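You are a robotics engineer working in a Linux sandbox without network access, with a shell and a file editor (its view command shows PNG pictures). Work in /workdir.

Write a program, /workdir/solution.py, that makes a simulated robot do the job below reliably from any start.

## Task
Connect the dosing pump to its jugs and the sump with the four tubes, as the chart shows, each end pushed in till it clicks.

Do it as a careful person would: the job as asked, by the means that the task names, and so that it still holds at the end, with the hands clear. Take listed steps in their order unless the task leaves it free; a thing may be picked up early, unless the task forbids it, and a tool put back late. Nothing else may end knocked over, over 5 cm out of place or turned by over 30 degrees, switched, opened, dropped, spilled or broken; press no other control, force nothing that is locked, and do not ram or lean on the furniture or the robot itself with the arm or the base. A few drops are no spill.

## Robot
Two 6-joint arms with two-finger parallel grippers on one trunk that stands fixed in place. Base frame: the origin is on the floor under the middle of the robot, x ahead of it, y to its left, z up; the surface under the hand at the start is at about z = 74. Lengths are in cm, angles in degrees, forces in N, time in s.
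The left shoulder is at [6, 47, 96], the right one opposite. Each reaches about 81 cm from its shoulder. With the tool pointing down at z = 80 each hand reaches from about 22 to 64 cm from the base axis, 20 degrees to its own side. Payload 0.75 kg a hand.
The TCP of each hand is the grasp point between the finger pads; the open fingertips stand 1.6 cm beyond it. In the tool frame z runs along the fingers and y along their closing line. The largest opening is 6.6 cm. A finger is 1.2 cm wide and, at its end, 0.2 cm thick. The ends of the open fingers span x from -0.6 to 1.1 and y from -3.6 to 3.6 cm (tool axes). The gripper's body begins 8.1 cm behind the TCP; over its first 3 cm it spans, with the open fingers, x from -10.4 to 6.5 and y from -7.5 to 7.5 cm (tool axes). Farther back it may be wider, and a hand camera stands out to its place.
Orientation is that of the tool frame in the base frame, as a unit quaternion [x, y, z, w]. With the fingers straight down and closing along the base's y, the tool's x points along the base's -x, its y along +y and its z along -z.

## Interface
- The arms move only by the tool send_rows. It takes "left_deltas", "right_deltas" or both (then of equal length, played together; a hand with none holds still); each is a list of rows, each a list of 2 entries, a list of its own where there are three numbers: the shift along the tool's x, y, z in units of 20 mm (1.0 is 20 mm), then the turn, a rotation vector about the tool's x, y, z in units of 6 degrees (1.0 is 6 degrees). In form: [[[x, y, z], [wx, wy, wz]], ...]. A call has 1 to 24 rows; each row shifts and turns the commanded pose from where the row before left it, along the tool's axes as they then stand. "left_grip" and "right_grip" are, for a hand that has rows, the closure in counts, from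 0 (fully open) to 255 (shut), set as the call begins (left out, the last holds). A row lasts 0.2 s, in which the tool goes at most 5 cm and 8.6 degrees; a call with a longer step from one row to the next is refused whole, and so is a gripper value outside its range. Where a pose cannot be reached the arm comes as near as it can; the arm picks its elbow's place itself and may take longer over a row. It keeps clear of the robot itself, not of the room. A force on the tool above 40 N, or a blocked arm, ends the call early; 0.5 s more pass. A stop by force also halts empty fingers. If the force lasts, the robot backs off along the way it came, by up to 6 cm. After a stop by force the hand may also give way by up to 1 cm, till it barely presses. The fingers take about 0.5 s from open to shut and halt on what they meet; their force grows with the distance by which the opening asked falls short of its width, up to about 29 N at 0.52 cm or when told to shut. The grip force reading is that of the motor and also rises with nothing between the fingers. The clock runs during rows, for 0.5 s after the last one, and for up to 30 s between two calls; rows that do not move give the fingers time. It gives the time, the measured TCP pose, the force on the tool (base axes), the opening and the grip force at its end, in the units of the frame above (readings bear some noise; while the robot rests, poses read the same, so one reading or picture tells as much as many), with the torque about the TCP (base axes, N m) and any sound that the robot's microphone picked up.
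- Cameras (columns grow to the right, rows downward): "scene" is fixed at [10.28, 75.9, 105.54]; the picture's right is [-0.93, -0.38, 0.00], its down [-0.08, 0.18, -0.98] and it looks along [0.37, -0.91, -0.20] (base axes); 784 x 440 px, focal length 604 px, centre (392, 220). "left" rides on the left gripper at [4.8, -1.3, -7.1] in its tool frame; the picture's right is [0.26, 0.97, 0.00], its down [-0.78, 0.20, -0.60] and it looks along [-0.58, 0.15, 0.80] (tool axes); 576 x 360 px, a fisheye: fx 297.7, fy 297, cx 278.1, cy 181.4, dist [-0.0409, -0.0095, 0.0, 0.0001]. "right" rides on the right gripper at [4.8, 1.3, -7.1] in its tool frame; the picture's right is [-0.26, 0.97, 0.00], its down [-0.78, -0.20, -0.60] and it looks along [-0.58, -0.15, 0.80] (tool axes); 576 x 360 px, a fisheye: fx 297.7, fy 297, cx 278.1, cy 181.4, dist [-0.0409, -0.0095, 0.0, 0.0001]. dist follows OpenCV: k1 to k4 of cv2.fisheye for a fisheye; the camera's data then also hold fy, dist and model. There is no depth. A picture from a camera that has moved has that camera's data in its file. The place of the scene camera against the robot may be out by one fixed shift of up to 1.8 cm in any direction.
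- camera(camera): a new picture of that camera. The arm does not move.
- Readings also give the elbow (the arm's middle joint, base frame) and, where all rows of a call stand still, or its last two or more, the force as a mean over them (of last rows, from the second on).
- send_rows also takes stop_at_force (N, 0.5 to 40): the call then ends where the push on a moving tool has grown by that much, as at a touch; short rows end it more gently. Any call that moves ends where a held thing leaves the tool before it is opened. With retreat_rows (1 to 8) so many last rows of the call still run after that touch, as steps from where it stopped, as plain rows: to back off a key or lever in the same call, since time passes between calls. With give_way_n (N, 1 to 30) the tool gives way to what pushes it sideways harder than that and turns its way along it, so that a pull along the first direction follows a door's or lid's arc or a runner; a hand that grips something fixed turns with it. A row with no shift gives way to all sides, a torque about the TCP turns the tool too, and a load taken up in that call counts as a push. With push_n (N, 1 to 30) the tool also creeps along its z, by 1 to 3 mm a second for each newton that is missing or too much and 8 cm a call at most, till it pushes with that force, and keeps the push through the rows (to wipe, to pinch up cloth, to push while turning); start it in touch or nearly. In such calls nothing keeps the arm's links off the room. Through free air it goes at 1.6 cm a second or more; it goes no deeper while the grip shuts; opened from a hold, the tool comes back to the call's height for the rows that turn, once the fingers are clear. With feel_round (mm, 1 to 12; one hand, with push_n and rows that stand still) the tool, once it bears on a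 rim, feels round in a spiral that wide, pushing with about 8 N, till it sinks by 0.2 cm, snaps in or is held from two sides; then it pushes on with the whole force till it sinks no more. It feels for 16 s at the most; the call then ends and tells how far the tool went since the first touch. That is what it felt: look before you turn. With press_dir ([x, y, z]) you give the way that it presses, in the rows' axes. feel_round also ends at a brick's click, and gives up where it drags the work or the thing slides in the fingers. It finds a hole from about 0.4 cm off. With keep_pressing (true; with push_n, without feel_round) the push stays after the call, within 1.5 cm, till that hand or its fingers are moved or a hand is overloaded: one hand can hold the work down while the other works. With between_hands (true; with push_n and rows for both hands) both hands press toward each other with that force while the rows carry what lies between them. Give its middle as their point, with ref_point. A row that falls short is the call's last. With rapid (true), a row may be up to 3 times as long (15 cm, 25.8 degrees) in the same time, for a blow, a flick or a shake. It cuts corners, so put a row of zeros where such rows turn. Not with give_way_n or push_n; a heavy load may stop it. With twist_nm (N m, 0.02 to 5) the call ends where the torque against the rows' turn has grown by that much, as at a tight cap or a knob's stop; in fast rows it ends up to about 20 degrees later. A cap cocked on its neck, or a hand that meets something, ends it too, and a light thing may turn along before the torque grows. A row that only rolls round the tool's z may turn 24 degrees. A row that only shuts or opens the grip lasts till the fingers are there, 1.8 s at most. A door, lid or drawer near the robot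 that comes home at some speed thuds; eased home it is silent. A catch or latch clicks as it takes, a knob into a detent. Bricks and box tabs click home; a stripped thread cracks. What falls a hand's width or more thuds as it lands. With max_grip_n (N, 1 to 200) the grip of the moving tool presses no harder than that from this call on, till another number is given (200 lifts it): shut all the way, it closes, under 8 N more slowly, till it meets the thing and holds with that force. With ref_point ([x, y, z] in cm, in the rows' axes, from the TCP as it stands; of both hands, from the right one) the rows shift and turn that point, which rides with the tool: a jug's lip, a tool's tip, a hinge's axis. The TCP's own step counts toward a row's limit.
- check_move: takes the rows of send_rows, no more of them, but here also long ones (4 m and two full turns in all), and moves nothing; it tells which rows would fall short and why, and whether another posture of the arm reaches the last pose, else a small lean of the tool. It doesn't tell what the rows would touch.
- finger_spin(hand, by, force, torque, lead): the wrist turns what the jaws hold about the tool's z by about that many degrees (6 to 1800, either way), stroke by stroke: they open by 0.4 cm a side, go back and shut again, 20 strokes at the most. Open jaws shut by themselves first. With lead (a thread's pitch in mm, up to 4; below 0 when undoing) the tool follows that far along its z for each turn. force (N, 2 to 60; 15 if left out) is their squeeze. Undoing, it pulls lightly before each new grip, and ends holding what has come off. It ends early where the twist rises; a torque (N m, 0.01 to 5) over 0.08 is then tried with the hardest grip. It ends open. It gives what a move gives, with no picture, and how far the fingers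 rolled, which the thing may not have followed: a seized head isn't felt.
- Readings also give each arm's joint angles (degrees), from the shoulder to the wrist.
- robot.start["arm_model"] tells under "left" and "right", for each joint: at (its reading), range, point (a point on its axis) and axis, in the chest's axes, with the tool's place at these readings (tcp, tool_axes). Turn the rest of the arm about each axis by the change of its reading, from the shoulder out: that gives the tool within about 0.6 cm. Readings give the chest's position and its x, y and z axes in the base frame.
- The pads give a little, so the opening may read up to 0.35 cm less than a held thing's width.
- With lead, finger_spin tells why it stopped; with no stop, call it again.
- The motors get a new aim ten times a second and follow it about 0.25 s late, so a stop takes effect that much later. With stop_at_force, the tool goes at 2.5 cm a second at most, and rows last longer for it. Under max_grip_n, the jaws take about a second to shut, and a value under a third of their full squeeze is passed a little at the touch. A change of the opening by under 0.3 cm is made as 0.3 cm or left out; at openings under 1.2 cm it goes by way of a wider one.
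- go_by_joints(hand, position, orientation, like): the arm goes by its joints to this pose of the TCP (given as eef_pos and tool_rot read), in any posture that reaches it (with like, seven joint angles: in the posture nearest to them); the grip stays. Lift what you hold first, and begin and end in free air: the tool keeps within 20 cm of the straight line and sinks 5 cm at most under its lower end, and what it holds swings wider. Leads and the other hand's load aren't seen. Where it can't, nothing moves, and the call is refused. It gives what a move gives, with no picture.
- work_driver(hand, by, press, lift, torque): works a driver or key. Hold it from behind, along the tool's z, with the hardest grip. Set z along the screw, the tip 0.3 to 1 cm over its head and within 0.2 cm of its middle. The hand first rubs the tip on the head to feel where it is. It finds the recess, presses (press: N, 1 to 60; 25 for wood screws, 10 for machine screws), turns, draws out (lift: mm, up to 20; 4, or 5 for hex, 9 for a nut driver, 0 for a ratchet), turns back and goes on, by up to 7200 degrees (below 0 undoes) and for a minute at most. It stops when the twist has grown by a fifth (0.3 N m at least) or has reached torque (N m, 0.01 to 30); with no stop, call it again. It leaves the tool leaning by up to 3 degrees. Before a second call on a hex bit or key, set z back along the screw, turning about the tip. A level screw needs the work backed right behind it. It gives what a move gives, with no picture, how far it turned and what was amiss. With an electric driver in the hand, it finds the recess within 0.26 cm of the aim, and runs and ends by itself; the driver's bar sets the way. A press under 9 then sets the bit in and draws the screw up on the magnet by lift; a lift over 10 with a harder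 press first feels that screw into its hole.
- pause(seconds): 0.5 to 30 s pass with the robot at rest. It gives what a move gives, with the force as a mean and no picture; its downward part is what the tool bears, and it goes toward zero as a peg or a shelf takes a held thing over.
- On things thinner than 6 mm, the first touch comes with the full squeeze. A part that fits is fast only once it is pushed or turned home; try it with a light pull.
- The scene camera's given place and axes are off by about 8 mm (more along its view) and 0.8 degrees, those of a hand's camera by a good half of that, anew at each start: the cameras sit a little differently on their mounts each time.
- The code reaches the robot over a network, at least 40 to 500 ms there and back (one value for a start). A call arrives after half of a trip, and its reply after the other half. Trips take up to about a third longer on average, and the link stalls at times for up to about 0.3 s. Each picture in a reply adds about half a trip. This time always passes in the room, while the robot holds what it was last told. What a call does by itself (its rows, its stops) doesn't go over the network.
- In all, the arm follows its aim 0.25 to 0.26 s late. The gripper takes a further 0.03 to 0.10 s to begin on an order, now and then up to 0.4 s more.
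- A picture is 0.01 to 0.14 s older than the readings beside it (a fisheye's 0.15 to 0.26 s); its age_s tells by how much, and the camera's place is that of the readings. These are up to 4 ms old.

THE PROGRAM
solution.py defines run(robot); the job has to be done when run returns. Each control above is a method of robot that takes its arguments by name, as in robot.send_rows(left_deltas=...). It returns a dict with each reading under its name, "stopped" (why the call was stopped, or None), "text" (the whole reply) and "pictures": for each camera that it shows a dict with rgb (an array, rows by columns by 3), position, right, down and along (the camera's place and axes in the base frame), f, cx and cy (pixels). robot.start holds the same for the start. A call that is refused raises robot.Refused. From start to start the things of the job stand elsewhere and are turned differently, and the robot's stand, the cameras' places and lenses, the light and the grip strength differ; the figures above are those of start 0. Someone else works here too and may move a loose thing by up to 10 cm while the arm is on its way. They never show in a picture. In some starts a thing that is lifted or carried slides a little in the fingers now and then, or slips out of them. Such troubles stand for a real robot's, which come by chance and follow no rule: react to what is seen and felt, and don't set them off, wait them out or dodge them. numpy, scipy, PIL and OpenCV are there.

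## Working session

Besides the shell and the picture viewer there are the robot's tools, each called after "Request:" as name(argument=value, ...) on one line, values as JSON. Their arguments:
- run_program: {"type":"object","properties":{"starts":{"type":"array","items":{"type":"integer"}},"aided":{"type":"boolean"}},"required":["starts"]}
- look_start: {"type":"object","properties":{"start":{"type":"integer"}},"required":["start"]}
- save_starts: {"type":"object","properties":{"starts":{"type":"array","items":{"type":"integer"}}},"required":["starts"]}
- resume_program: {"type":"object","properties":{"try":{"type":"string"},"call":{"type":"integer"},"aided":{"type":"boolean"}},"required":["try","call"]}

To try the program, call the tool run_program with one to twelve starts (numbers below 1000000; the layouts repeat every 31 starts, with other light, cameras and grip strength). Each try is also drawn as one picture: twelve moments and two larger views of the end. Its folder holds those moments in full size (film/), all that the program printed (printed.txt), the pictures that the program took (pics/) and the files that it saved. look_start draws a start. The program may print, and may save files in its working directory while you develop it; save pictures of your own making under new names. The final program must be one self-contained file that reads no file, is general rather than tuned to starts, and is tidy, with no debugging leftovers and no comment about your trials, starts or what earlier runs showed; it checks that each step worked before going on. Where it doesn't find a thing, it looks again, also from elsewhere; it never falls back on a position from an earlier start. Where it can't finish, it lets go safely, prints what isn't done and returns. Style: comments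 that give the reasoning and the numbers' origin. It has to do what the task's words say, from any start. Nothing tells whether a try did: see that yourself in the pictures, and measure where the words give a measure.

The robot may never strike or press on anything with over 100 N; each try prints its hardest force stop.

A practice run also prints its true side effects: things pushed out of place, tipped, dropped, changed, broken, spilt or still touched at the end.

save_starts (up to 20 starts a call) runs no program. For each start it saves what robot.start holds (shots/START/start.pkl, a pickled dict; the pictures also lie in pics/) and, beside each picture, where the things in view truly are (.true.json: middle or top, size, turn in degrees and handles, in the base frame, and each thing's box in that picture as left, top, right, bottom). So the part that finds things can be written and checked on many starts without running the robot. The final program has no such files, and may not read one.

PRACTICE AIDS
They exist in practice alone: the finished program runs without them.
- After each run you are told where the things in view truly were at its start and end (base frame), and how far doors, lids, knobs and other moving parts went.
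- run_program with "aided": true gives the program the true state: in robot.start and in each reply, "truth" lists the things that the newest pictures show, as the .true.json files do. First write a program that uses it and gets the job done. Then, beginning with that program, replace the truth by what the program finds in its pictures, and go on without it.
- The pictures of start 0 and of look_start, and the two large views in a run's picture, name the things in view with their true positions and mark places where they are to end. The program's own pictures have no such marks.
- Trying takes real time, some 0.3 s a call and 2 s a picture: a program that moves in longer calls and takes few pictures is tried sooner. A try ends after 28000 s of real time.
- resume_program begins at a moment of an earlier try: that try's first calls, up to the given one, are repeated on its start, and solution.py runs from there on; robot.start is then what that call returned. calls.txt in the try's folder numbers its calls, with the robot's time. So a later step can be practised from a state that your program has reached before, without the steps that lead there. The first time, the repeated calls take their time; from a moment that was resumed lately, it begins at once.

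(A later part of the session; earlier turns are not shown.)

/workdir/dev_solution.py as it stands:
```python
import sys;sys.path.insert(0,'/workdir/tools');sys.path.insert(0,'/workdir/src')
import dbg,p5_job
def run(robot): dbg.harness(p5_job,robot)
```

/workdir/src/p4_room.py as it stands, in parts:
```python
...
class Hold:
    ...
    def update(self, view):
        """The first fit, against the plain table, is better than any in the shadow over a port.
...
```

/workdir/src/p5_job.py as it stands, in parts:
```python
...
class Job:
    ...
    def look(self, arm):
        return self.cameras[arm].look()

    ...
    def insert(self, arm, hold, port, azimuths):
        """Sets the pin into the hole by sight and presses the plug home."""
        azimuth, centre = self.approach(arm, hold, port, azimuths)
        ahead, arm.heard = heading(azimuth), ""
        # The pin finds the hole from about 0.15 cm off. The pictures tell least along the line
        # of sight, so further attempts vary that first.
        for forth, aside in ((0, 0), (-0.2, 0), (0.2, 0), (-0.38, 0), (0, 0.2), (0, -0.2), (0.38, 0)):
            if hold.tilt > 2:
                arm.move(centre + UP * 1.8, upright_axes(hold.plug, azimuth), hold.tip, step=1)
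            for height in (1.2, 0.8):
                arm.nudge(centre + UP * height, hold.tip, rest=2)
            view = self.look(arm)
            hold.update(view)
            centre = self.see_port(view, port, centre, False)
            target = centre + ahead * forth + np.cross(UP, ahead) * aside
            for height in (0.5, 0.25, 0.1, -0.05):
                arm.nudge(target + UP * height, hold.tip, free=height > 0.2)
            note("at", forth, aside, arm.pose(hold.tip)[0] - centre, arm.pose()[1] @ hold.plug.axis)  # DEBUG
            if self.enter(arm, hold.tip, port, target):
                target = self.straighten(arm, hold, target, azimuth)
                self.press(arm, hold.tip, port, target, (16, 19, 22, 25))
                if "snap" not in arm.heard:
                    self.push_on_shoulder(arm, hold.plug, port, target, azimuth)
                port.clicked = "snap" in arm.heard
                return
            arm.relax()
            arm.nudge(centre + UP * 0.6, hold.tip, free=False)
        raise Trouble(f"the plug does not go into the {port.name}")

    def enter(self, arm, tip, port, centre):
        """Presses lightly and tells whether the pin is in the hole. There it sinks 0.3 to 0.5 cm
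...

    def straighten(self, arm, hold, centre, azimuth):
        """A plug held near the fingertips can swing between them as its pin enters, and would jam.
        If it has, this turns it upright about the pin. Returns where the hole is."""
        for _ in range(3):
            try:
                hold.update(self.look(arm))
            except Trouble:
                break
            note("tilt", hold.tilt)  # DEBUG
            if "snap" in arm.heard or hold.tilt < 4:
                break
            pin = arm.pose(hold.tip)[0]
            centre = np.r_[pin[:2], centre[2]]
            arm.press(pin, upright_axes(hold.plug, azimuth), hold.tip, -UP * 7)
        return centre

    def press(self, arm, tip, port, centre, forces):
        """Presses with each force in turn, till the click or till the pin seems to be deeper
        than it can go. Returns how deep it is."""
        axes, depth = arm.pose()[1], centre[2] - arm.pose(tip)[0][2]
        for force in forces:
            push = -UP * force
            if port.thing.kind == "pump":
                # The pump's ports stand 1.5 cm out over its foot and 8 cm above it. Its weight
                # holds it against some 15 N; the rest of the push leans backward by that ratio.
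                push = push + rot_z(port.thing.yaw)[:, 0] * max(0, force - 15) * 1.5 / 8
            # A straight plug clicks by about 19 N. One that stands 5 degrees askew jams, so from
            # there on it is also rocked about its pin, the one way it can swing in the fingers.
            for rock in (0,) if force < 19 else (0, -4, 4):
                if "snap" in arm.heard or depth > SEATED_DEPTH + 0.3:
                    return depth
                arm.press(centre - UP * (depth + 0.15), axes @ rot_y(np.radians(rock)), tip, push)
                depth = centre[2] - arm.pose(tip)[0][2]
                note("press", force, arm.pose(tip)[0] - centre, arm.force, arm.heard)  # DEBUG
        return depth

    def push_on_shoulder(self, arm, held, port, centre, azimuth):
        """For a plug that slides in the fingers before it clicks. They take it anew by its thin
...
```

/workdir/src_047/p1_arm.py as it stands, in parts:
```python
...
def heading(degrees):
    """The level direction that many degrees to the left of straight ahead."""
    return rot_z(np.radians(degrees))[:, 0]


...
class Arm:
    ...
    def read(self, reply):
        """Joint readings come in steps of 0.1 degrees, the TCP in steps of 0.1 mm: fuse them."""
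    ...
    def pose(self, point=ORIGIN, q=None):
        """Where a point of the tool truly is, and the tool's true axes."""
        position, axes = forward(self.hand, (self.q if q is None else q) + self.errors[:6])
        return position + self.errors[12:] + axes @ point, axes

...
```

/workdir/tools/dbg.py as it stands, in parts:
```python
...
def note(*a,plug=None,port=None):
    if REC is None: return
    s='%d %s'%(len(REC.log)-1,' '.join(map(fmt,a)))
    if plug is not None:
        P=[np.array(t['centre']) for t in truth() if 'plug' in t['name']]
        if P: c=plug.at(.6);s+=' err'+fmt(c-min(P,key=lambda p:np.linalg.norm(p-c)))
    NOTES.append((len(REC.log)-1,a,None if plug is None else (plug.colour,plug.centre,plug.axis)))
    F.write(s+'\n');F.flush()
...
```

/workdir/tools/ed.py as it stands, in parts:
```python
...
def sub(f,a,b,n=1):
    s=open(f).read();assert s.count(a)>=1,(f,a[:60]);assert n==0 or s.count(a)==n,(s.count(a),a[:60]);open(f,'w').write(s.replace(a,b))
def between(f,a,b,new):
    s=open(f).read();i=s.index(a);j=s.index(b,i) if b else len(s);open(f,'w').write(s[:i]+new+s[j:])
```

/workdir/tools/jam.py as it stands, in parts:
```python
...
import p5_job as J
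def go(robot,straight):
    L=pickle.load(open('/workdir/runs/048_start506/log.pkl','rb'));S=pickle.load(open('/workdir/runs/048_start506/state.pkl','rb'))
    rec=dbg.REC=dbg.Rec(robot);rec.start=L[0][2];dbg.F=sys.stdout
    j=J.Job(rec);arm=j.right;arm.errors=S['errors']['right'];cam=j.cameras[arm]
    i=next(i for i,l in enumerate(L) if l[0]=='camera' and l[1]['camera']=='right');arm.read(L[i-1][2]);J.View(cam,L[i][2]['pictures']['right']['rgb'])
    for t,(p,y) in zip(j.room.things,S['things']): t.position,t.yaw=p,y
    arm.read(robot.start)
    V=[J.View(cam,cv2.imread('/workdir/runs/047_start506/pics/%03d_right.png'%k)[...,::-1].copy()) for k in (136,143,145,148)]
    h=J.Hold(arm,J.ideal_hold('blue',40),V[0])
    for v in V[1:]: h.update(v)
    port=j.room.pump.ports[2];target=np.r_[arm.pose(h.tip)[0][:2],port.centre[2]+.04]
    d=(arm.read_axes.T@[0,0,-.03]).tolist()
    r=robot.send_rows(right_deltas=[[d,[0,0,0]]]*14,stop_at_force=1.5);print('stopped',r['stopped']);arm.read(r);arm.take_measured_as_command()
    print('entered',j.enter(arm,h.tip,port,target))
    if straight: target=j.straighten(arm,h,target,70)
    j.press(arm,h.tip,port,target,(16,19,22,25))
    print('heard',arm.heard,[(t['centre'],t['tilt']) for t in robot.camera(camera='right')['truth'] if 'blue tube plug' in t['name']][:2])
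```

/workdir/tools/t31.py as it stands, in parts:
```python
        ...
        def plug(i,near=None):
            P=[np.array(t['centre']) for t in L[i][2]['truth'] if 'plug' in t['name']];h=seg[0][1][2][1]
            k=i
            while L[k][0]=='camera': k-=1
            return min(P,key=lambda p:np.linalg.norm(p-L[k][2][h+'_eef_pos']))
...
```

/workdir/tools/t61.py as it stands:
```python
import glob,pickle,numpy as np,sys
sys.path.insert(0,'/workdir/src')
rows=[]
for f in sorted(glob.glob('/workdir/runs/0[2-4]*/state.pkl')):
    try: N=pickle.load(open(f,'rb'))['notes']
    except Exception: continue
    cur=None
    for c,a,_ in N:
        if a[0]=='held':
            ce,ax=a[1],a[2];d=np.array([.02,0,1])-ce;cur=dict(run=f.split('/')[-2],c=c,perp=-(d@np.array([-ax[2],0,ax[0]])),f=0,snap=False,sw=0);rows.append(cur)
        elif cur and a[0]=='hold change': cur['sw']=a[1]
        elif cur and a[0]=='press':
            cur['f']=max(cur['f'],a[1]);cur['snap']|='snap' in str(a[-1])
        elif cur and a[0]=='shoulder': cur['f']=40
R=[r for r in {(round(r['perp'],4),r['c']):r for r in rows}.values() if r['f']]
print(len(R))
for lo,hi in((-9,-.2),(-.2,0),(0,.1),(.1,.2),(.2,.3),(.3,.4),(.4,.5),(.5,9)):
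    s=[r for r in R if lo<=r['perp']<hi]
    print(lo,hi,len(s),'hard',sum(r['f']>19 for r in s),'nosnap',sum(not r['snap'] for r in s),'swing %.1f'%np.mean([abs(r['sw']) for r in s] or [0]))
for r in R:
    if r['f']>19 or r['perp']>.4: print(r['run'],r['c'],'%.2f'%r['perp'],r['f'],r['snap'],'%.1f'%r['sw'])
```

Request:
resume_program(try="047_start506", call=125, aided=true)

```text
start 506: the program ran to its end; ended at 240 s after 11 calls; force stops 0; side effects: dose b in plug is still touched; picture: runs/054_start506/film.png
truly, at the start (base frame, cm): red dosing tube middle [32.2, 2.6, 74.4]; red tube plug middle [30.8, -8.9, 74.8], turned 5.0 degrees; red tube plug middle [34.9, -8.7, 74.8], turned 178.0 degrees; blue dosing tube middle [32.6, 14.7, 74.4]; blue tube plug middle [26.9, 4.0, 74.8], turned 151.0 degrees; blue tube plug middle [33.7, 3.0, 74.8], turned -98.0 degrees; red dosing tube middle [26.2, -31.5, 74.4]; red tube plug middle [23.6, -20.1, 74.8], turned 3.0 degrees; red tube plug middle [28.2, -20.0, 74.8], turned 179.0 degrees; blue dosing tube middle [41.7, -25.4, 74.4]; blue tube plug middle [37.5, -14.5, 74.8], turned -172.0 degrees; blue tube plug middle [42.0, -13.7, 74.8], turned 13.0 degrees; nano sump middle [51.7, -34.3, 79.3], turned -89.0 degrees; buffer jug middle [47.3, 6.9, 79.9], turned -101.0 degrees; calcium jug middle [49.5, 19.0, 79.9], turned -90.0 degrees; twin dosing pump middle [51.9, -11.2, 78.0], turned -101.0 degrees
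truly, at the end (base frame, cm): red dosing tube middle [32.2, 2.6, 74.4]; red tube plug middle [30.8, -8.9, 74.8], turned 3.0 degrees; red tube plug middle [34.9, -8.7, 74.8], turned -177.0 degrees; blue dosing tube middle [48.8, -3.3, 93.3]; blue tube plug middle [47.4, -13.1, 83.0], turned -80.0 degrees; red dosing tube middle [26.2, -31.5, 74.4]; red tube plug middle [28.2, -20.0, 74.8], turned 179.0 degrees; blue dosing tube middle [41.7, -25.4, 74.4]; blue tube plug middle [37.5, -14.5, 74.8], turned -172.0 degrees; blue tube plug middle [42.0, -13.7, 74.8], turned 13.0 degrees; twin dosing pump middle [51.7, -11.2, 78.1], turned -101.0 degrees; nano sump middle [51.7, -34.3, 79.3], turned -89.0 degrees; buffer jug middle [47.3, 7.0, 79.9], turned -101.0 degrees; tubing chart middle [71.7, -3.8, 87.3], turned -94.0 degrees; calcium jug middle [49.5, 19.0, 79.9], turned -90.0 degrees
0 held [-0.53 0.07 1.30] [0.81 -0.00 0.59] (0.79 0.77 0.24 0.13 0.77 0.11 0.11) err[0.02 0.12 -0.05]
0 hold change 0.32 -0.00 0.92
0 hold change 1.19 -0.00 1.00
0 hold change 0.78 -0.00 1.00
stopped stopped in row 3 (right hand): the force on the tool changed by as much as was asked; the commanded pose now lies on the row's line, as far along as the tool got
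1 press 3 [0.03 0.01 -0.13] [-2.30 -1.70 3.50] 
2 press 5 [0.04 0.03 -0.17] [-3.40 -0.40 4.40] 
3 press 7 [0.02 0.02 -0.29] [-3.50 -1.40 9.10] 
4 press 10 [0.03 0.01 -0.30] [-4.30 -1.00 12.20] 
5 press 13 [0.09 0.03 -0.34] [-1.70 -0.20 14.40] 
entered True
6 press 16 [0.08 0.03 -0.37] [-3.40 -0.90 18.90] 
7 press 19 [0.05 0.03 -0.39] [-3.30 -0.90 22.00] 
8 press 19 [0.18 0.12 -0.37] [-0.20 -0.50 21.50] 
9 press 19 [-0.47 -0.36 -1.25] [-4.20 -3.00 19.10] heard: snap
heard heard: snap [([47.4, -13.1, 83.0], 2), ([37.5, -14.5, 74.8], 90)]
```

```bash
cd /workdir && sed -i 's/False/True/' solution.py
```

```text
(no output)
```

Request:
resume_program(try="047_start506", call=125, aided=true)

```text
start 506: the program ran to its end; ended at 243 s after 15 calls; force stops 0; side effects: dose b in plug is still touched; dose sump is still touched; picture: runs/055_start506/film.png
truly, at the start (base frame, cm): red dosing tube middle [32.2, 2.6, 74.4]; red tube plug middle [30.8, -8.9, 74.8], turned 5.0 degrees; red tube plug middle [34.9, -8.7, 74.8], turned 178.0 degrees; blue dosing tube middle [32.6, 14.7, 74.4]; blue tube plug middle [26.9, 4.0, 74.8], turned 151.0 degrees; blue tube plug middle [33.7, 3.0, 74.8], turned -98.0 degrees; red dosing tube middle [26.2, -31.5, 74.4]; red tube plug middle [23.6, -20.1, 74.8], turned 3.0 degrees; red tube plug middle [28.2, -20.0, 74.8], turned 179.0 degrees; blue dosing tube middle [41.7, -25.4, 74.4]; blue tube plug middle [37.5, -14.5, 74.8], turned -172.0 degrees; blue tube plug middle [42.0, -13.7, 74.8], turned 13.0 degrees; nano sump middle [51.7, -34.3, 79.3], turned -89.0 degrees; buffer jug middle [47.3, 6.9, 79.9], turned -101.0 degrees; calcium jug middle [49.5, 19.0, 79.9], turned -90.0 degrees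; twin dosing pump middle [51.9, -11.2, 78.0], turned -101.0 degrees
truly, at the end (base frame, cm): red dosing tube middle [32.2, 2.6, 74.4]; red tube plug middle [30.8, -8.9, 74.8], turned 3.0 degrees; red tube plug middle [34.9, -8.7, 74.8], turned -177.0 degrees; blue dosing tube middle [49.0, -3.1, 93.3]; blue tube plug middle [44.3, 7.5, 85.8], turned 78.0 degrees; blue tube plug middle [47.7, -13.1, 83.2], turned -77.0 degrees; red dosing tube middle [26.2, -31.5, 74.4]; red tube plug middle [28.2, -20.0, 74.8], turned 179.0 degrees; blue dosing tube middle [41.7, -25.4, 74.4]; blue tube plug middle [37.5, -14.5, 74.8], turned -172.0 degrees; blue tube plug middle [42.0, -13.7, 74.8], turned 13.0 degrees; twin dosing pump middle [51.8, -11.2, 78.0], turned -101.0 degrees; nano sump middle [51.7, -34.3, 79.3], turned -89.0 degrees; buffer jug middle [47.3, 7.0, 79.9], turned -101.0 degrees; tubing chart middle [71.7, -3.8, 87.3], turned -94.0 degrees; calcium jug middle [49.5, 19.0, 79.9], turned -90.0 degrees
0 held [-0.53 0.07 1.30] [0.81 -0.00 0.59] (0.79 0.77 0.24 0.13 0.77 0.11 0.11) err[0.02 0.12 -0.05]
0 hold change 0.32 -0.00 0.92
0 hold change 1.19 -0.00 1.00
0 hold change 0.78 -0.00 1.00
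stopped stopped in row 3 (right hand): the force on the tool changed by as much as was asked; the commanded pose now lies on the row's line, as far along as the tool got
1 press 3 [0.03 0.01 -0.13] [-2.30 -1.70 3.50] 
2 press 5 [0.04 0.03 -0.17] [-3.40 -0.40 4.40] 
3 press 7 [0.02 0.02 -0.29] [-3.50 -1.40 9.10] 
4 press 10 [0.03 0.01 -0.30] [-4.30 -1.00 12.20] 
5 press 13 [0.09 0.03 -0.34] [-1.70 -0.20 14.40] 
entered True
6 hold change 6.78 -0.03 0.77
6 tilt 6.65
8 hold change 17.80 -0.09 0.85
8 tilt 11.29
10 hold change 15.42 -0.13 0.62
10 tilt 1.83
11 press 16 [-0.09 0.29 -0.58] [-3.20 -0.90 18.20] 
12 press 19 [-0.01 0.28 -0.62] [-2.30 -0.40 22.20] 
13 press 19 [0.06 0.26 -0.92] [-0.70 1.50 21.70] heard: snap
heard heard: snap [([44.3, 7.5, 85.8], 2), ([47.7, -13.1, 83.2], 4)]
```

```bash
cd /workdir && cp v/solution_047.py solution.py
```

```text
(no output)
```

```bash
cd /workdir/tools && python t61.py | tail -n +71 | head -40; cat > /tmp/e.py <<'E'
from ed import *
f="../src/p5_job.py"
between(f,"    def straighten(","    def press(self, arm, tip",'''    def straighten(self, arm, hold, tip, port, centre):
        """A plug held near the fingertips can swing between them as its pin slips into the hole, and
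        would jam. Moving the hand after the pin swings it back. Returns the corrected aim."""
        for _ in range(3):
            try:
                hold.update(self.look(arm))
            except Trouble:
                break
            note("tilt", hold.tilt)  # DEBUG
            if "snap" in arm.heard or hold.tilt < 4:
                break
            centre = centre + (arm.pose(hold.tip)[0] - arm.pose(tip)[0]) * [1, 1, 0]
            self.press(arm, tip, port, centre, (7, 13))
        return centre

''')
sub(f,"""            if self.enter(arm, hold.tip, port, target):
                target = self.straighten(arm, hold, target, azimuth)
                self.press(arm, hold.tip, port, target, (16, 19, 22, 25))
                if "snap" not in arm.heard:
                    self.push_on_shoulder(arm, hold.plug, port, target, azimuth)
""","""            held, tip = hold.plug, hold.tip
            if self.enter(arm, tip, port, target):
                target = self.straighten(arm, hold, tip, port, target)
                self.press(arm, tip, port, target, (16, 19, 22, 25))
                if "snap" not in arm.heard:
                    self.push_on_shoulder(arm, held, port, target, azimuth)
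""")
s=open('jam.py').read()
s=s.replace("def go(robot,straight):","def go(robot,straight,off):").replace("port.centre[2]+.04]","port.centre[2]+.04]+J.heading(70)*off;tip=h.tip")
s=s.replace("j.enter(arm,h.tip,","j.enter(arm,tip,").replace("j.straighten(arm,h,target,70)","j.straighten(arm,h,tip,port,target)").replace("j.press(arm,h.tip,","j.press(arm,tip,")
open('jam.py','w').write(s)
E
PYTHONPATH=. python /tmp/e.py; cd .. && cat > solution.py <<'E'
import sys;sys.path.insert(0,'/workdir/tools')
import jam
def run(robot): jam.go(robot,False,0.15)
E
```

```text
033_start256 365 0.04 40 True 0.7
033_start258 63 0.12 40 True -0.3
033_start259 84 0.44 16 True 0.7
043_start303 63 0.31 40 True 6.6
043_start303 165 0.15 40 True 2.6
043_start303 267 0.12 40 True 1.0
044_start330 164 -0.54 40 False 0.0
043_start346 99 0.08 40 True 2.9
045_start383 128 0.43 40 True 0.8
045_start414 85 0.38 40 True 4.9
046_start330 256 0.16 40 True 1.0
046_start330 359 0.04 40 True 0.3
046_start392 144 -0.87 40 True 0.2
048_start537 62 -0.00 40 True -0.1
```

Request:
resume_program(try="047_start506", call=125, aided=true)

```text
start 506: the program ran to its end; ended at 244 s after 14 calls; force stops 0; side effects: dose pump is still touched; dose b in plug is still touched; picture: runs/056_start506/film.png
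truly, at the start (base frame, cm): red dosing tube middle [32.2, 2.6, 74.4]; red tube plug middle [30.8, -8.9, 74.8], turned 5.0 degrees; red tube plug middle [34.9, -8.7, 74.8], turned 178.0 degrees; blue dosing tube middle [32.6, 14.7, 74.4]; blue tube plug middle [26.9, 4.0, 74.8], turned 151.0 degrees; blue tube plug middle [33.7, 3.0, 74.8], turned -98.0 degrees; red dosing tube middle [26.2, -31.5, 74.4]; red tube plug middle [23.6, -20.1, 74.8], turned 3.0 degrees; red tube plug middle [28.2, -20.0, 74.8], turned 179.0 degrees; blue dosing tube middle [41.7, -25.4, 74.4]; blue tube plug middle [37.5, -14.5, 74.8], turned -172.0 degrees; blue tube plug middle [42.0, -13.7, 74.8], turned 13.0 degrees; nano sump middle [51.7, -34.3, 79.3], turned -89.0 degrees; buffer jug middle [47.3, 6.9, 79.9], turned -101.0 degrees; calcium jug middle [49.5, 19.0, 79.9], turned -90.0 degrees; twin dosing pump middle [51.9, -11.2, 78.0], turned -101.0 degrees
truly, at the end (base frame, cm): red dosing tube middle [32.2, 2.6, 74.4]; red tube plug middle [30.8, -8.9, 74.8], turned 3.0 degrees; red tube plug middle [34.9, -8.7, 74.8], turned -177.0 degrees; blue dosing tube middle [49.0, -2.7, 93.2]; blue tube plug middle [46.5, -12.7, 83.2], turned -82.0 degrees; red dosing tube middle [26.2, -31.5, 74.4]; red tube plug middle [28.2, -20.0, 74.8], turned 179.0 degrees; blue dosing tube middle [41.7, -25.4, 74.4]; blue tube plug middle [37.5, -14.5, 74.8], turned -172.0 degrees; blue tube plug middle [42.0, -13.7, 74.8], turned 13.0 degrees; twin dosing pump middle [51.2, -11.1, 78.3], turned -101.0 degrees; nano sump middle [51.7, -34.3, 79.3], turned -89.0 degrees; buffer jug middle [47.3, 7.0, 79.9], turned -101.0 degrees; tubing chart middle [71.7, -3.8, 87.3], turned -94.0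 degrees; calcium jug middle [49.5, 19.0, 79.9], turned -90.0 degrees
0 held [-0.53 0.07 1.30] [0.81 -0.00 0.59] (0.79 0.77 0.24 0.13 0.77 0.11 0.11) err[0.02 0.12 -0.05]
0 hold change 0.32 -0.00 0.92
0 hold change 1.19 -0.00 1.00
0 hold change 0.78 -0.00 1.00
stopped stopped in row 4 (right hand): the force on the tool changed by as much as was asked; the commanded pose now lies on the row's line, as far along as the tool got
1 press 3 [-0.02 -0.12 -0.15] [-5.20 -3.20 4.10] 
2 press 5 [0.01 -0.07 -0.21] [-3.00 -1.20 5.80] 
3 press 7 [0.01 -0.06 -0.26] [-4.80 -1.50 8.40] 
4 press 10 [0.04 -0.05 -0.28] [-4.50 -1.60 11.50] 
5 press 13 [0.08 -0.01 -0.31] [-1.60 -0.80 15.20] 
entered True
6 press 16 [0.10 0.00 -0.31] [-3.50 -0.80 19.10] 
7 press 19 [0.09 0.01 -0.33] [-1.90 -0.60 22.10] 
8 press 19 [0.19 0.12 -0.32] [0.30 -0.40 20.70] 
9 press 19 [-0.78 0.15 -0.79] [-7.40 -4.30 23.10] 
10 press 22 [0.20 0.12 -0.55] [-2.90 -0.90 27.60] 
11 press 22 [0.03 0.17 -0.60] [-0.50 0.40 24.60] 
12 press 22 [-1.33 0.08 -1.73] [-9.10 -3.90 23.10] 
heard  [([46.5, -12.7, 83.2], 9), ([37.5, -14.5, 74.8], 90)]
```

```bash
cd /workdir && sed -i 's/False/True/' solution.py
```

```text
(no output)
```

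Request:
resume_program(try="047_start506", call=125, aided=true)

```text
start 506: the program ran to its end; ended at 245 s after 16 calls; force stops 0; side effects: dose b in plug is still touched; picture: runs/057_start506/film.png
truly, at the start (base frame, cm): red dosing tube middle [32.2, 2.6, 74.4]; red tube plug middle [30.8, -8.9, 74.8], turned 5.0 degrees; red tube plug middle [34.9, -8.7, 74.8], turned 178.0 degrees; blue dosing tube middle [32.6, 14.7, 74.4]; blue tube plug middle [26.9, 4.0, 74.8], turned 151.0 degrees; blue tube plug middle [33.7, 3.0, 74.8], turned -98.0 degrees; red dosing tube middle [26.2, -31.5, 74.4]; red tube plug middle [23.6, -20.1, 74.8], turned 3.0 degrees; red tube plug middle [28.2, -20.0, 74.8], turned 179.0 degrees; blue dosing tube middle [41.7, -25.4, 74.4]; blue tube plug middle [37.5, -14.5, 74.8], turned -172.0 degrees; blue tube plug middle [42.0, -13.7, 74.8], turned 13.0 degrees; nano sump middle [51.7, -34.3, 79.3], turned -89.0 degrees; buffer jug middle [47.3, 6.9, 79.9], turned -101.0 degrees; calcium jug middle [49.5, 19.0, 79.9], turned -90.0 degrees; twin dosing pump middle [51.9, -11.2, 78.0], turned -101.0 degrees
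truly, at the end (base frame, cm): red dosing tube middle [32.2, 2.6, 74.4]; red tube plug middle [30.8, -8.9, 74.8], turned 3.0 degrees; red tube plug middle [34.9, -8.7, 74.8], turned -177.0 degrees; blue dosing tube middle [48.7, -3.4, 93.3]; blue tube plug middle [44.3, 7.5, 85.8], turned 78.0 degrees; blue tube plug middle [47.3, -13.1, 83.0], turned -77.0 degrees; red dosing tube middle [26.2, -31.5, 74.4]; red tube plug middle [28.2, -20.0, 74.8], turned 179.0 degrees; blue dosing tube middle [41.7, -25.4, 74.4]; blue tube plug middle [37.5, -14.5, 74.8], turned -172.0 degrees; blue tube plug middle [42.0, -13.7, 74.8], turned 13.0 degrees; twin dosing pump middle [51.6, -11.2, 78.1], turned -101.0 degrees; nano sump middle [51.7, -34.3, 79.3], turned -89.0 degrees; buffer jug middle [47.3, 7.0, 79.9], turned -101.0 degrees; tubing chart middle [71.7, -3.8, 87.3], turned -94.0 degrees; calcium jug middle [49.5, 19.0, 79.9], turned -90.0 degrees
0 held [-0.53 0.07 1.30] [0.81 -0.00 0.59] (0.79 0.77 0.24 0.13 0.77 0.11 0.11) err[0.02 0.12 -0.05]
0 hold change 0.32 -0.00 0.92
0 hold change 1.19 -0.00 1.00
0 hold change 0.78 -0.00 1.00
stopped stopped in row 4 (right hand): the force on the tool changed by as much as was asked; the commanded pose now lies on the row's line, as far along as the tool got
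1 press 3 [-0.02 -0.12 -0.15] [-5.20 -3.20 4.10] 
2 press 5 [0.01 -0.07 -0.21] [-3.00 -1.20 5.80] 
3 press 7 [0.00 -0.07 -0.26] [-4.80 -1.50 8.40] 
4 press 10 [0.04 -0.05 -0.28] [-5.40 -1.70 11.90] 
5 press 13 [0.05 -0.04 -0.28] [-1.40 -1.60 16.40] 
entered False
6 hold change 8.32 -0.04 0.73
6 tilt 8.07
7 press 7 [0.17 0.26 -0.29] [0.50 0.80 8.90] 
8 press 13 [0.16 0.25 -0.30] [1.10 1.30 14.40] 
9 hold change 8.67 -0.04 0.77
9 tilt 8.33
10 press 7 [0.23 0.45 -0.30] [4.70 3.80 7.50] 
11 press 13 [0.04 0.33 -0.49] [1.20 3.30 11.50] 
12 hold change 2.16 -0.02 0.96
12 tilt 2.83
13 press 16 [-0.11 0.32 -0.63] [-0.70 0.90 16.50] 
14 press 19 [-0.30 0.22 -1.13] [-0.20 1.50 17.50] heard: snap
heard heard: snap [([44.3, 7.5, 85.8], 2), ([47.3, -13.1, 83.0], 3)]
```

```bash
cd /workdir && sed -i 's/0.15/0.0/' solution.py
```

```text
(no output)
```

Request:
resume_program(try="047_start506", call=125, aided=true)

```text
start 506: the program ran to its end; ended at 249 s after 18 calls; force stops 0; side effects: dose b in plug is still touched; picture: runs/058_start506/film.png
truly, at the start (base frame, cm): red dosing tube middle [32.2, 2.6, 74.4]; red tube plug middle [30.8, -8.9, 74.8], turned 5.0 degrees; red tube plug middle [34.9, -8.7, 74.8], turned 178.0 degrees; blue dosing tube middle [32.6, 14.7, 74.4]; blue tube plug middle [26.9, 4.0, 74.8], turned 151.0 degrees; blue tube plug middle [33.7, 3.0, 74.8], turned -98.0 degrees; red dosing tube middle [26.2, -31.5, 74.4]; red tube plug middle [23.6, -20.1, 74.8], turned 3.0 degrees; red tube plug middle [28.2, -20.0, 74.8], turned 179.0 degrees; blue dosing tube middle [41.7, -25.4, 74.4]; blue tube plug middle [37.5, -14.5, 74.8], turned -172.0 degrees; blue tube plug middle [42.0, -13.7, 74.8], turned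 13.0 degrees; nano sump middle [51.7, -34.3, 79.3], turned -89.0 degrees; buffer jug middle [47.3, 6.9, 79.9], turned -101.0 degrees; calcium jug middle [49.5, 19.0, 79.9], turned -90.0 degrees; twin dosing pump middle [51.9, -11.2, 78.0], turned -101.0 degrees
truly, at the end (base frame, cm): red dosing tube middle [32.2, 2.6, 74.4]; red tube plug middle [30.8, -8.9, 74.8], turned 3.0 degrees; red tube plug middle [34.9, -8.7, 74.8], turned -177.0 degrees; blue dosing tube middle [48.4, -3.6, 93.3]; blue tube plug middle [47.2, -13.2, 83.0], turned -76.0 degrees; red dosing tube middle [26.2, -31.5, 74.4]; red tube plug middle [28.2, -20.0, 74.8], turned 179.0 degrees; blue dosing tube middle [41.7, -25.4, 74.4]; blue tube plug middle [37.5, -14.5, 74.8], turned -172.0 degrees; blue tube plug middle [42.0, -13.7, 74.8], turned 13.0 degrees; twin dosing pump middle [51.6, -11.2, 78.1], turned -101.0 degrees; nano sump middle [51.7, -34.3, 79.3], turned -89.0 degrees; buffer jug middle [47.3, 7.0, 79.9], turned -101.0 degrees; tubing chart middle [71.7, -3.8, 87.3], turned -94.0 degrees; calcium jug middle [49.5, 19.0, 79.9], turned -90.0 degrees
0 held [-0.53 0.07 1.30] [0.81 -0.00 0.59] (0.79 0.77 0.24 0.13 0.77 0.11 0.11) err[0.02 0.12 -0.05]
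0 hold change 0.32 -0.00 0.92
0 hold change 1.19 -0.00 1.00
0 hold change 0.78 -0.00 1.00
stopped stopped in row 3 (right hand): the force on the tool changed by as much as was asked; the commanded pose now lies on the row's line, as far along as the tool got
1 press 3 [0.02 0.01 -0.13] [-2.40 -1.60 3.40] 
2 press 5 [0.03 0.02 -0.18] [-3.40 -0.60 4.70] 
3 press 7 [0.02 0.00 -0.29] [-3.00 -1.90 8.90] 
4 press 10 [0.03 -0.01 -0.32] [-3.50 -2.00 12.10] 
5 press 13 [0.08 0.02 -0.34] [-1.00 -0.80 15.60] 
entered True
6 hold change 7.02 -0.03 0.81
6 tilt 6.89
7 press 7 [0.20 0.25 -0.35] [-0.50 0.80 8.90] 
8 press 13 [0.10 0.24 -0.34] [1.00 1.50 13.60] 
9 hold change 6.07 -0.04 0.81
9 tilt 6.19
10 press 7 [0.22 0.42 -0.33] [2.50 3.40 7.30] 
11 press 13 [0.04 0.39 -0.44] [0.70 3.30 12.00] 
12 hold change 3.36 -0.03 0.88
12 tilt 4.01
13 press 7 [0.09 0.44 -0.44] [2.40 2.30 7.40] 
14 press 13 [0.01 0.23 -0.56] [0.20 0.70 12.20] 
15 press 16 [-0.15 0.18 -0.70] [-1.30 0.70 16.80] 
16 press 19 [-0.39 0.22 -1.15] [-2.50 0.50 20.40] heard: snap
heard heard: snap [([47.2, -13.2, 83.0], 5), ([37.5, -14.5, 74.8], 90)]
```

```bash
cd /workdir && cp v/solution_047.py solution.py
```

```text
(no output)
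```

```bash
cd /workdir/tools && cat > /tmp/e.py <<'E'
from ed import *
f="../src/p5_job.py"
between(f,"    def straighten(","    def press(self, arm, tip",'''    def straighten(self, arm, hold, tip, port, centre):
        """A plug held near the fingertips can swing between them as its pin slips into the hole, and
        then jams. Moving the hand after the pin swings it back. Returns the corrected aim."""
        for _ in range(3):
            self.press(arm, tip, port, centre, (16,))
            if "snap" in arm.heard:
                break
            try:
                hold.update(self.look(arm))
            except Trouble:
                break
            note("tilt", hold.tilt)  # DEBUG
            if hold.tilt < 4:
                break
            centre = centre + (arm.pose(hold.tip)[0] - arm.pose(tip)[0]) * [1, 1, 0]
            self.press(arm, tip, port, centre, (7, 13))
        return centre

''')
sub(f,"self.press(arm, tip, port, target, (16, 19, 22, 25))","self.press(arm, tip, port, target, (19, 22, 25))")
sub(f,'''        """A plug held near the fingertips can swing between them as its pin slips into the hole, and
        then jams. Moving the hand after the pin swings it back. Returns the corrected aim."""
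''','''        """Presses firmly and, if there is no click, looks at the plug. One held near the fingertips can
        swing between them as its pin slips into the hole, and then jams. Moving the hand after the pin
        swings it back. Returns the corrected aim."""
''')
sub('jam.py',"(16,19,22,25)","(19,22,25)")
E
PYTHONPATH=. python /tmp/e.py; cd .. && cat > solution.py <<'E'
import sys;sys.path.insert(0,'/workdir/tools')
import jam
def run(robot): jam.go(robot,True,0.12)
E
```

```text
(no output)
```

Request:
resume_program(try="047_start506", call=125, aided=true)

```text
start 506: the program ran to its end; ended at 249 s after 18 calls; force stops 0; side effects: dose b in plug is still touched; picture: runs/059_start506/film.png
truly, at the start (base frame, cm): red dosing tube middle [32.2, 2.6, 74.4]; red tube plug middle [30.8, -8.9, 74.8], turned 5.0 degrees; red tube plug middle [34.9, -8.7, 74.8], turned 178.0 degrees; blue dosing tube middle [32.6, 14.7, 74.4]; blue tube plug middle [26.9, 4.0, 74.8], turned 151.0 degrees; blue tube plug middle [33.7, 3.0, 74.8], turned -98.0 degrees; red dosing tube middle [26.2, -31.5, 74.4]; red tube plug middle [23.6, -20.1, 74.8], turned 3.0 degrees; red tube plug middle [28.2, -20.0, 74.8], turned 179.0 degrees; blue dosing tube middle [41.7, -25.4, 74.4]; blue tube plug middle [37.5, -14.5, 74.8], turned -172.0 degrees; blue tube plug middle [42.0, -13.7, 74.8], turned 13.0 degrees; nano sump middle [51.7, -34.3, 79.3], turned -89.0 degrees; buffer jug middle [47.3, 6.9, 79.9], turned -101.0 degrees; calcium jug middle [49.5, 19.0, 79.9], turned -90.0 degrees; twin dosing pump middle [51.9, -11.2, 78.0], turned -101.0 degrees
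truly, at the end (base frame, cm): red dosing tube middle [32.2, 2.6, 74.4]; red tube plug middle [30.8, -8.9, 74.8], turned 3.0 degrees; red tube plug middle [34.9, -8.7, 74.8], turned -177.0 degrees; blue dosing tube middle [48.5, -3.5, 93.3]; blue tube plug middle [47.2, -13.2, 83.0], turned -76.0 degrees; red dosing tube middle [26.2, -31.5, 74.4]; red tube plug middle [28.2, -20.0, 74.8], turned 179.0 degrees; blue dosing tube middle [41.7, -25.4, 74.4]; blue tube plug middle [37.5, -14.5, 74.8], turned -172.0 degrees; blue tube plug middle [42.0, -13.7, 74.8], turned 13.0 degrees; twin dosing pump middle [51.6, -11.2, 78.1], turned -101.0 degrees; nano sump middle [51.7, -34.3, 79.3], turned -89.0 degrees; buffer jug middle [47.3, 7.0, 79.9], turned -101.0 degrees; tubing chart middle [71.7, -3.8, 87.3], turned -94.0 degrees; calcium jug middle [49.5, 19.0, 79.9], turned -90.0 degrees
0 held [-0.53 0.07 1.30] [0.81 -0.00 0.59] (0.79 0.77 0.24 0.13 0.77 0.11 0.11) err[0.02 0.12 -0.05]
0 hold change 0.32 -0.00 0.92
0 hold change 1.19 -0.00 1.00
0 hold change 0.78 -0.00 1.00
stopped stopped in row 3 (right hand): the force on the tool changed by as much as was asked; the commanded pose now lies on the row's line, as far along as the tool got
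1 press 3 [-0.01 -0.10 -0.14] [-4.80 -3.20 4.30] 
2 press 5 [-0.00 -0.07 -0.20] [-3.70 -1.10 5.10] 
3 press 7 [0.02 -0.08 -0.27] [-4.20 -1.40 8.70] 
4 press 10 [0.03 -0.06 -0.28] [-4.40 -1.50 12.70] 
5 press 13 [0.07 -0.05 -0.30] [-2.10 -0.60 15.40] 
entered True
6 press 16 [0.09 -0.06 -0.31] [-3.10 -1.90 18.20] 
7 hold change 7.78 -0.04 0.85
7 tilt 7.87
8 press 7 [0.17 0.25 -0.33] [-0.50 0.00 8.90] 
9 press 13 [0.19 0.24 -0.33] [0.00 0.20 15.80] 
10 press 16 [0.17 0.24 -0.34] [1.30 1.50 18.90] 
11 hold change 7.52 -0.04 0.77
11 tilt 7.84
12 press 7 [0.21 0.40 -0.32] [3.10 3.00 6.00] 
13 press 13 [-0.05 0.18 -0.56] [0.70 0.00 13.10] 
14 press 16 [-0.11 0.13 -0.65] [-2.30 0.10 17.40] 
15 hold change -0.75 -0.01 0.92
15 tilt 3.51
16 press 19 [-0.39 0.10 -1.15] [-5.70 -0.40 20.60] heard: snap
heard heard: snap [([47.2, -13.2, 83.0], 5), ([37.5, -14.5, 74.8], 90)]
```

```bash
cd /workdir && cp dev_solution.py solution.py
```

```text
(no output)
```

Request:
run_program(starts=[303,330,414,232,166,239], aided=true)

```text
start 303: the program ran to its end; ended at 798 s after 409 calls; force stops 0; side effects: none; picture: runs/060_start303/film.png
truly, at the start (base frame, cm): red dosing tube middle [34.6, -0.8, 74.4]; red tube plug middle [33.3, -12.4, 74.8], turned 7.0 degrees; red tube plug middle [37.8, -12.0, 74.8], turned -177.0 degrees; blue dosing tube middle [42.5, 6.2, 74.4]; blue tube plug middle [39.0, -5.0, 74.8], turned 172.0 degrees; blue tube plug middle [43.6, -5.5, 74.8], turned -4.0 degrees; red dosing tube middle [32.7, -36.8, 74.4]; red tube plug middle [29.3, -25.6, 74.8], turned 7.0 degrees; red tube plug middle [33.9, -25.2, 74.8], turned -176.0 degrees; blue dosing tube middle [41.8, -35.2, 74.4]; blue tube plug middle [39.4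, -23.7, 74.8], turned 178.0 degrees; blue tube plug middle [44.0, -23.7, 74.8], turned 3.0 degrees; buffer jug middle [55.3, 6.7, 79.9], turned -88.0 degrees; twin dosing pump middle [53.8, -10.2, 78.0], turned -99.0 degrees; calcium jug middle [59.2, 19.0, 79.9], turned -71.0 degrees; nano sump middle [56.0, -34.1, 79.3], turned -87.0 degrees
truly, at the end (base frame, cm): red dosing tube middle [56.3, 6.0, 93.6]; red tube plug middle [56.4, 18.1, 85.8], turned 82.0 degrees; red tube plug middle [51.3, -2.7, 83.2], turned -165.0 degrees; blue dosing tube middle [55.2, -4.1, 92.8]; blue tube plug middle [52.3, 6.5, 85.8], turned 84.0 degrees; blue tube plug middle [49.8, -12.2, 83.2], turned -87.0 degrees; red dosing tube middle [53.7, -16.9, 93.4]; red tube plug middle [51.2, -29.1, 85.8], turned 114.0 degrees; red tube plug middle [50.7, -7.0, 83.2], turned -37.0 degrees; blue dosing tube middle [53.1, -24.3, 94.0]; blue tube plug middle [51.6, -35.5, 85.9], turned 104.0 degrees; blue tube plug middle [49.2, -16.5, 83.1], turned -22.0 degrees; nano sump middle [56.0, -34.1, 79.3], turned -87.0 degrees
calls 410 taken 8 t 1181 cpu 35

start 330: the program ran to its end; ended at 829 s after 416 calls; force stops 0; side effects: none; picture: runs/060_start330/film.png
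truly, at the start (base frame, cm): red dosing tube middle [35.5, 1.0, 75.0]; red tube plug middle [32.6, -10.3, 74.8], turned 1.0 degrees; red tube plug middle [37.3, -10.3, 74.8], turned 0.0 degrees; blue dosing tube middle [38.0, 12.7, 74.3]; blue tube plug middle [32.1, 2.7, 74.8], turned 160.0 degrees; blue tube plug middle [36.4, 1.1, 74.8], turned -16.0 degrees; red dosing tube middle [31.9, -30.0, 74.4]; red tube plug middle [29.8, -18.4, 74.8], turned 1.0 degrees; red tube plug middle [34.4, -18.5, 74.8], turned 177.0 degrees; blue dosing tube middle [40.3, -29.4, 74.4]; blue tube plug middle [39.6, -17.7, 74.8], turned 170.0 degrees; blue tube plug middle [44.2, -18.3, 74.8], turned -5.0 degrees; nano sump middle [55.5, -32.2, 79.3], turned -79.0 degrees; buffer jug middle [54.5, 7.5, 79.9], turned -90.0 degrees; twin dosing pump middle [53.7, -8.8, 78.0], turned -84.0 degrees; calcium jug middle [63.0, 19.0, 79.9], turned -72.0 degrees
truly, at the end (base frame, cm): red dosing tube middle [57.7, 5.1, 92.8]; red tube plug middle [60.3, 17.9, 85.7], turned 67.0 degrees; red tube plug middle [49.4, -2.3, 83.1], turned -167.0 degrees; blue dosing tube middle [46.0, -1.6, 85.8]; blue tube plug middle [50.4, -11.9, 83.2], turned -139.0 degrees; blue tube plug middle [51.5, 7.5, 85.7], turned 68.0 degrees; red dosing tube middle [53.5, -16.8, 93.7]; red tube plug middle [50.2, -28.0, 85.7], turned 110.0 degrees; red tube plug middle [49.9, -6.6, 83.2], turned -16.0 degrees; blue dosing tube middle [53.4, -22.8, 92.6]; blue tube plug middle [51.3, -34.2, 85.7], turned 109.0 degrees; blue tube plug middle [51.0, -16.1, 83.2], turned -18.0 degrees; nano sump middle [55.5, -32.2, 79.3], turned -79.0 degrees
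calls 417 taken 8 t 1350 cpu 46

start 414: the program ran to its end; ended at 723 s after 415 calls; force stops 0; side effects: none; picture: runs/060_start414/film.png
truly, at the start (base frame, cm): red dosing tube middle [31.7, 0.1, 74.4]; red tube plug middle [33.6, -11.4, 74.8], turned 24.0 degrees; red tube plug middle [37.9, -9.8, 74.8], turned -161.0 degrees; blue dosing tube middle [22.7, 10.5, 74.3]; blue tube plug middle [23.1, -1.2, 74.8], turned -168.0 degrees; blue tube plug middle [27.6, -0.1, 74.8], turned 16.0 degrees; red dosing tube middle [27.7, -22.8, 74.4]; red tube plug middle [25.2, -11.4, 74.8], turned 3.0 degrees; red tube plug middle [29.8, -11.3, 74.8], turned 179.0 degrees; blue dosing tube middle [34.6, -36.1, 74.4]; blue tube plug middle [34.7, -24.4, 74.8], turned 166.0 degrees; blue tube plug middle [39.2, -25.4, 74.8], turned -9.0 degrees; nano sump middle [52.8, -35.5, 79.3], turned -94.0 degrees; buffer jug middle [49.0, 6.0, 79.9], turned -105.0 degrees; twin dosing pump middle [49.4, -10.8, 78.0], turned -92.0 degrees; calcium jug middle [49.3, 19.4, 79.9], turned -85.0 degrees
truly, at the end (base frame, cm): red dosing tube middle [48.6, 6.6, 93.2]; red tube plug middle [46.3, 19.1, 85.7], turned 58.0 degrees; red tube plug middle [46.0, -3.7, 83.2], turned -144.0 degrees; blue dosing tube middle [49.8, -4.1, 92.9]; blue tube plug middle [46.1, 6.7, 85.7], turned 92.0 degrees; blue tube plug middle [45.7, -13.3, 83.1], turned -88.0 degrees; red dosing tube middle [50.0, -17.5, 93.2]; red tube plug middle [48.7, -29.9, 85.8], turned 125.0 degrees; red tube plug middle [45.8, -8.0, 83.1], turned -36.0 degrees; blue dosing tube middle [49.8, -25.2, 93.8]; blue tube plug middle [48.2, -36.3, 85.8], turned 117.0 degrees;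 blue tube plug middle [45.6, -17.6, 83.2], turned -21.0 degrees; nano sump middle [52.8, -35.5, 79.3], turned -94.0 degrees
calls 416 taken 8 t 1131 cpu 49

start 232: the program ran to its end; ended at 645 s after 382 calls; force stops 0; side effects: none; picture: runs/060_start232/film.png
truly, at the start (base frame, cm): red dosing tube middle [44.8, 8.3, 74.4]; red tube plug middle [37.1, 0.5, 74.8], turned 147.0 degrees; red tube plug middle [41.1, -2.0, 74.8], turned -32.0 degrees; blue dosing tube middle [40.2, 26.8, 74.4]; blue tube plug middle [33.0, 17.6, 74.8], turned 152.0 degrees; blue tube plug middle [37.1, 15.5, 74.8], turned -24.0 degrees; red dosing tube middle [31.3, -28.4, 74.4]; red tube plug middle [32.0, -16.7, 74.8], turned -13.0 degrees; red tube plug middle [36.4, -17.9, 74.8], turned 164.0 degrees; blue dosing tube middle [39.2, -22.9, 74.4]; blue tube plug middle [39.2, -11.2, 74.8], turned 167.0 degrees; blue tube plug middle [43.7, -12.1, 74.8], turned -8.0 degrees; buffer jug middle [54.3, 17.8, 79.9], turned -92.0 degrees; nano sump middle [56.4, -24.1, 79.3], turned -93.0 degrees; twin dosing pump middle [54.5, 1.0, 78.0], turned -95.0 degrees; calcium jug middle [63.9, 29.4, 79.9], turned -73.0 degrees
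truly, at the end (base frame, cm): red dosing tube middle [59.1, 15.4, 92.8]; red tube plug middle [61.0, 28.5, 85.8], turned 75.0 degrees; red tube plug middle [51.5, 8.2, 83.2], turned -172.0 degrees; blue dosing tube middle [55.0, 7.0, 93.0]; blue tube plug middle [51.4, 17.9, 85.8], turned 71.0 degrees; blue tube plug middle [50.6, -1.4, 83.2], turned -146.0 degrees; red dosing tube middle [54.9, -6.6, 93.3]; red tube plug middle [52.2, -18.7, 85.7], turned 110.0 degrees; red tube plug middle [51.1, 4.0, 83.1], turned -36.0 degrees; blue dosing tube middle [53.9, -13.2, 92.2]; blue tube plug middle [51.8, -25.1, 85.8], turned 97.0 degrees; blue tube plug middle [50.2, -5.6, 83.1], turned -38.0 degrees
calls 383 taken 8 t 1011 cpu 37

start 166: the program ran to its end; ended at 712 s after 427 calls; force stops 0; side effects: none; picture: runs/060_start166/film.png
truly, at the start (base frame, cm): red dosing tube middle [31.7, 0.1, 74.4]; red tube plug middle [33.6, -11.4, 74.8], turned 24.0 degrees; red tube plug middle [37.9, -9.8, 74.8], turned -161.0 degrees; blue dosing tube middle [22.7, 10.5, 74.3]; blue tube plug middle [23.1, -1.2, 74.8], turned -168.0 degrees; blue tube plug middle [27.6, -0.1, 74.8], turned 16.0 degrees; red dosing tube middle [27.7, -22.8, 74.4]; red tube plug middle [25.2, -11.4, 74.8], turned 3.0 degrees; red tube plug middle [29.8, -11.3, 74.8], turned 179.0 degrees; blue dosing tube middle [34.6, -36.1, 74.4]; blue tube plug middle [34.7, -24.4, 74.8], turned 166.0 degrees; blue tube plug middle [39.2, -25.4, 74.8], turned -9.0 degrees; buffer jug middle [49.0, 6.0, 79.9], turned -105.0 degrees; calcium jug middle [49.3, 19.4, 79.9], turned -85.0 degrees; twin dosing pump middle [49.4, -10.8, 78.0], turned -92.0 degrees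; nano sump middle [52.8, -35.5, 79.3], turned -94.0 degrees
truly, at the end (base frame, cm): red dosing tube middle [48.7, 6.7, 93.1]; red tube plug middle [46.3, 19.1, 85.8], turned 59.0 degrees; red tube plug middle [46.0, -3.8, 83.1], turned -148.0 degrees; blue dosing tube middle [50.0, -4.1, 92.7]; blue tube plug middle [46.1, 6.7, 85.7], turned 81.0 degrees; blue tube plug middle [45.7, -13.3, 83.2], turned -88.0 degrees; red dosing tube middle [50.8, -17.8, 93.2]; red tube plug middle [48.7, -29.9, 85.8], turned 129.0 degrees; red tube plug middle [45.9, -8.0, 83.2], turned -26.0 degrees; blue dosing tube middle [50.2, -24.5, 92.0]; blue tube plug middle [48.2, -36.2, 85.8], turned 96.0 degrees; blue tube plug middle [45.6, -17.6, 83.2], turned -34.0 degrees; nano sump middle [52.8, -35.4, 79.3], turned -94.0 degrees
calls 428 taken 8 t 1143 cpu 48

start 239: the program ran to its end; ended at 757 s after 466 calls; force stops 0; side effects: none; picture: runs/060_start239/film.png
truly, at the start (base frame, cm): red dosing tube middle [45.0, 14.2, 74.5]; red tube plug middle [40.6, 4.8, 74.8], turned -19.0 degrees; red tube plug middle [44.4, 2.3, 74.9], turned 5.0 degrees; blue dosing tube middle [39.8, 26.4, 74.4]; blue tube plug middle [31.4, 18.3, 74.8], turned 144.0 degrees; blue tube plug middle [35.2, 15.7, 74.8], turned -32.0 degrees; red dosing tube middle [29.1, -23.4, 74.4]; red tube plug middle [31.0, -11.9, 74.8], turned -19.0 degrees; red tube plug middle [35.3, -13.5, 74.8], turned 157.0 degrees; blue dosing tube middle [45.4, -15.4, 74.4]; blue tube plug middle [40.0, -5.0, 74.8], turned -166.0 degrees; blue tube plug middle [44.4, -3.7, 74.8], turned 19.0 degrees; buffer jug middle [53.7, 17.7, 79.9], turned -87.0 degrees; twin dosing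 pump middle [54.6, 1.0, 78.0], turned -78.0 degrees; calcium jug middle [54.6, 29.9, 79.9], turned -90.0 degrees; nano sump middle [56.9, -24.1, 79.3], turned -90.0 degrees
truly, at the end (base frame, cm): red dosing tube middle [53.5, 17.7, 92.6]; red tube plug middle [51.6, 29.9, 85.7], turned 102.0 degrees; red tube plug middle [49.6, 7.0, 83.1], turned -152.0 degrees; blue dosing tube middle [53.8, 6.5, 93.9]; blue tube plug middle [50.7, 17.5, 85.7], turned 72.0 degrees; blue tube plug middle [51.7, -2.4, 83.1], turned -145.0 degrees; red dosing tube middle [54.0, -6.8, 93.8]; red tube plug middle [50.5, 2.8, 83.2], turned -16.0 degrees; blue dosing tube middle [55.0, -14.6, 94.1]; blue tube plug middle [52.4, -25.3, 85.7], turned 112.0 degrees; calcium jug middle [54.6, 30.0, 79.9], turned -90.0 degrees
calls 467 taken 8 t 1235 cpu 48
```

```bash
cd /workdir && cp v/solution_047.py solution.py; for d in runs/060_*; do echo $d; grep -E "tilt|shoulder|P:|EXC|press 2[25]" $d/notes.txt | cut -c1-90 | sed -E 's/ \[.*\]//' | tr '\n' ';'; echo; done
```

```text
runs/060_start166
153 tilt 3.92;155 shoulder 0.35;211 tilt 3.03;295 tilt 2.05;420 tilt 1.51;427 P: All eight plugs clicked home.;
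runs/060_start232
209 tilt 2.23;375 tilt 2.32;382 P: All eight plugs clicked home.;
runs/060_start239
88 tilt 1.25;355 tilt 4.44;359 tilt 5.32;363 tilt 5.98;450 tilt 4.74;454 tilt 4.38;458 tilt 2.17;466 P: All eight plugs clicked home.;
runs/060_start303
89 tilt 2.80;93 press 22 ;94 press 22 ;95 press 22 ;96 press 25 ;97 press 25 ;98 press 25 ;98 shoulder 0.35;276 tilt 1.56;360 tilt 4.47;364 tilt 2.15;409 P: All eight plugs clicked home.;
runs/060_start330
150 P: calcium jug: the plug does not lie as it did;322 tilt 2.82;407 tilt 4.32;416 P: All eight plugs clicked home.;
runs/060_start414
152 tilt 1.20;282 tilt 5.41;286 tilt 3.46;415 P: All eight plugs clicked home.;
```

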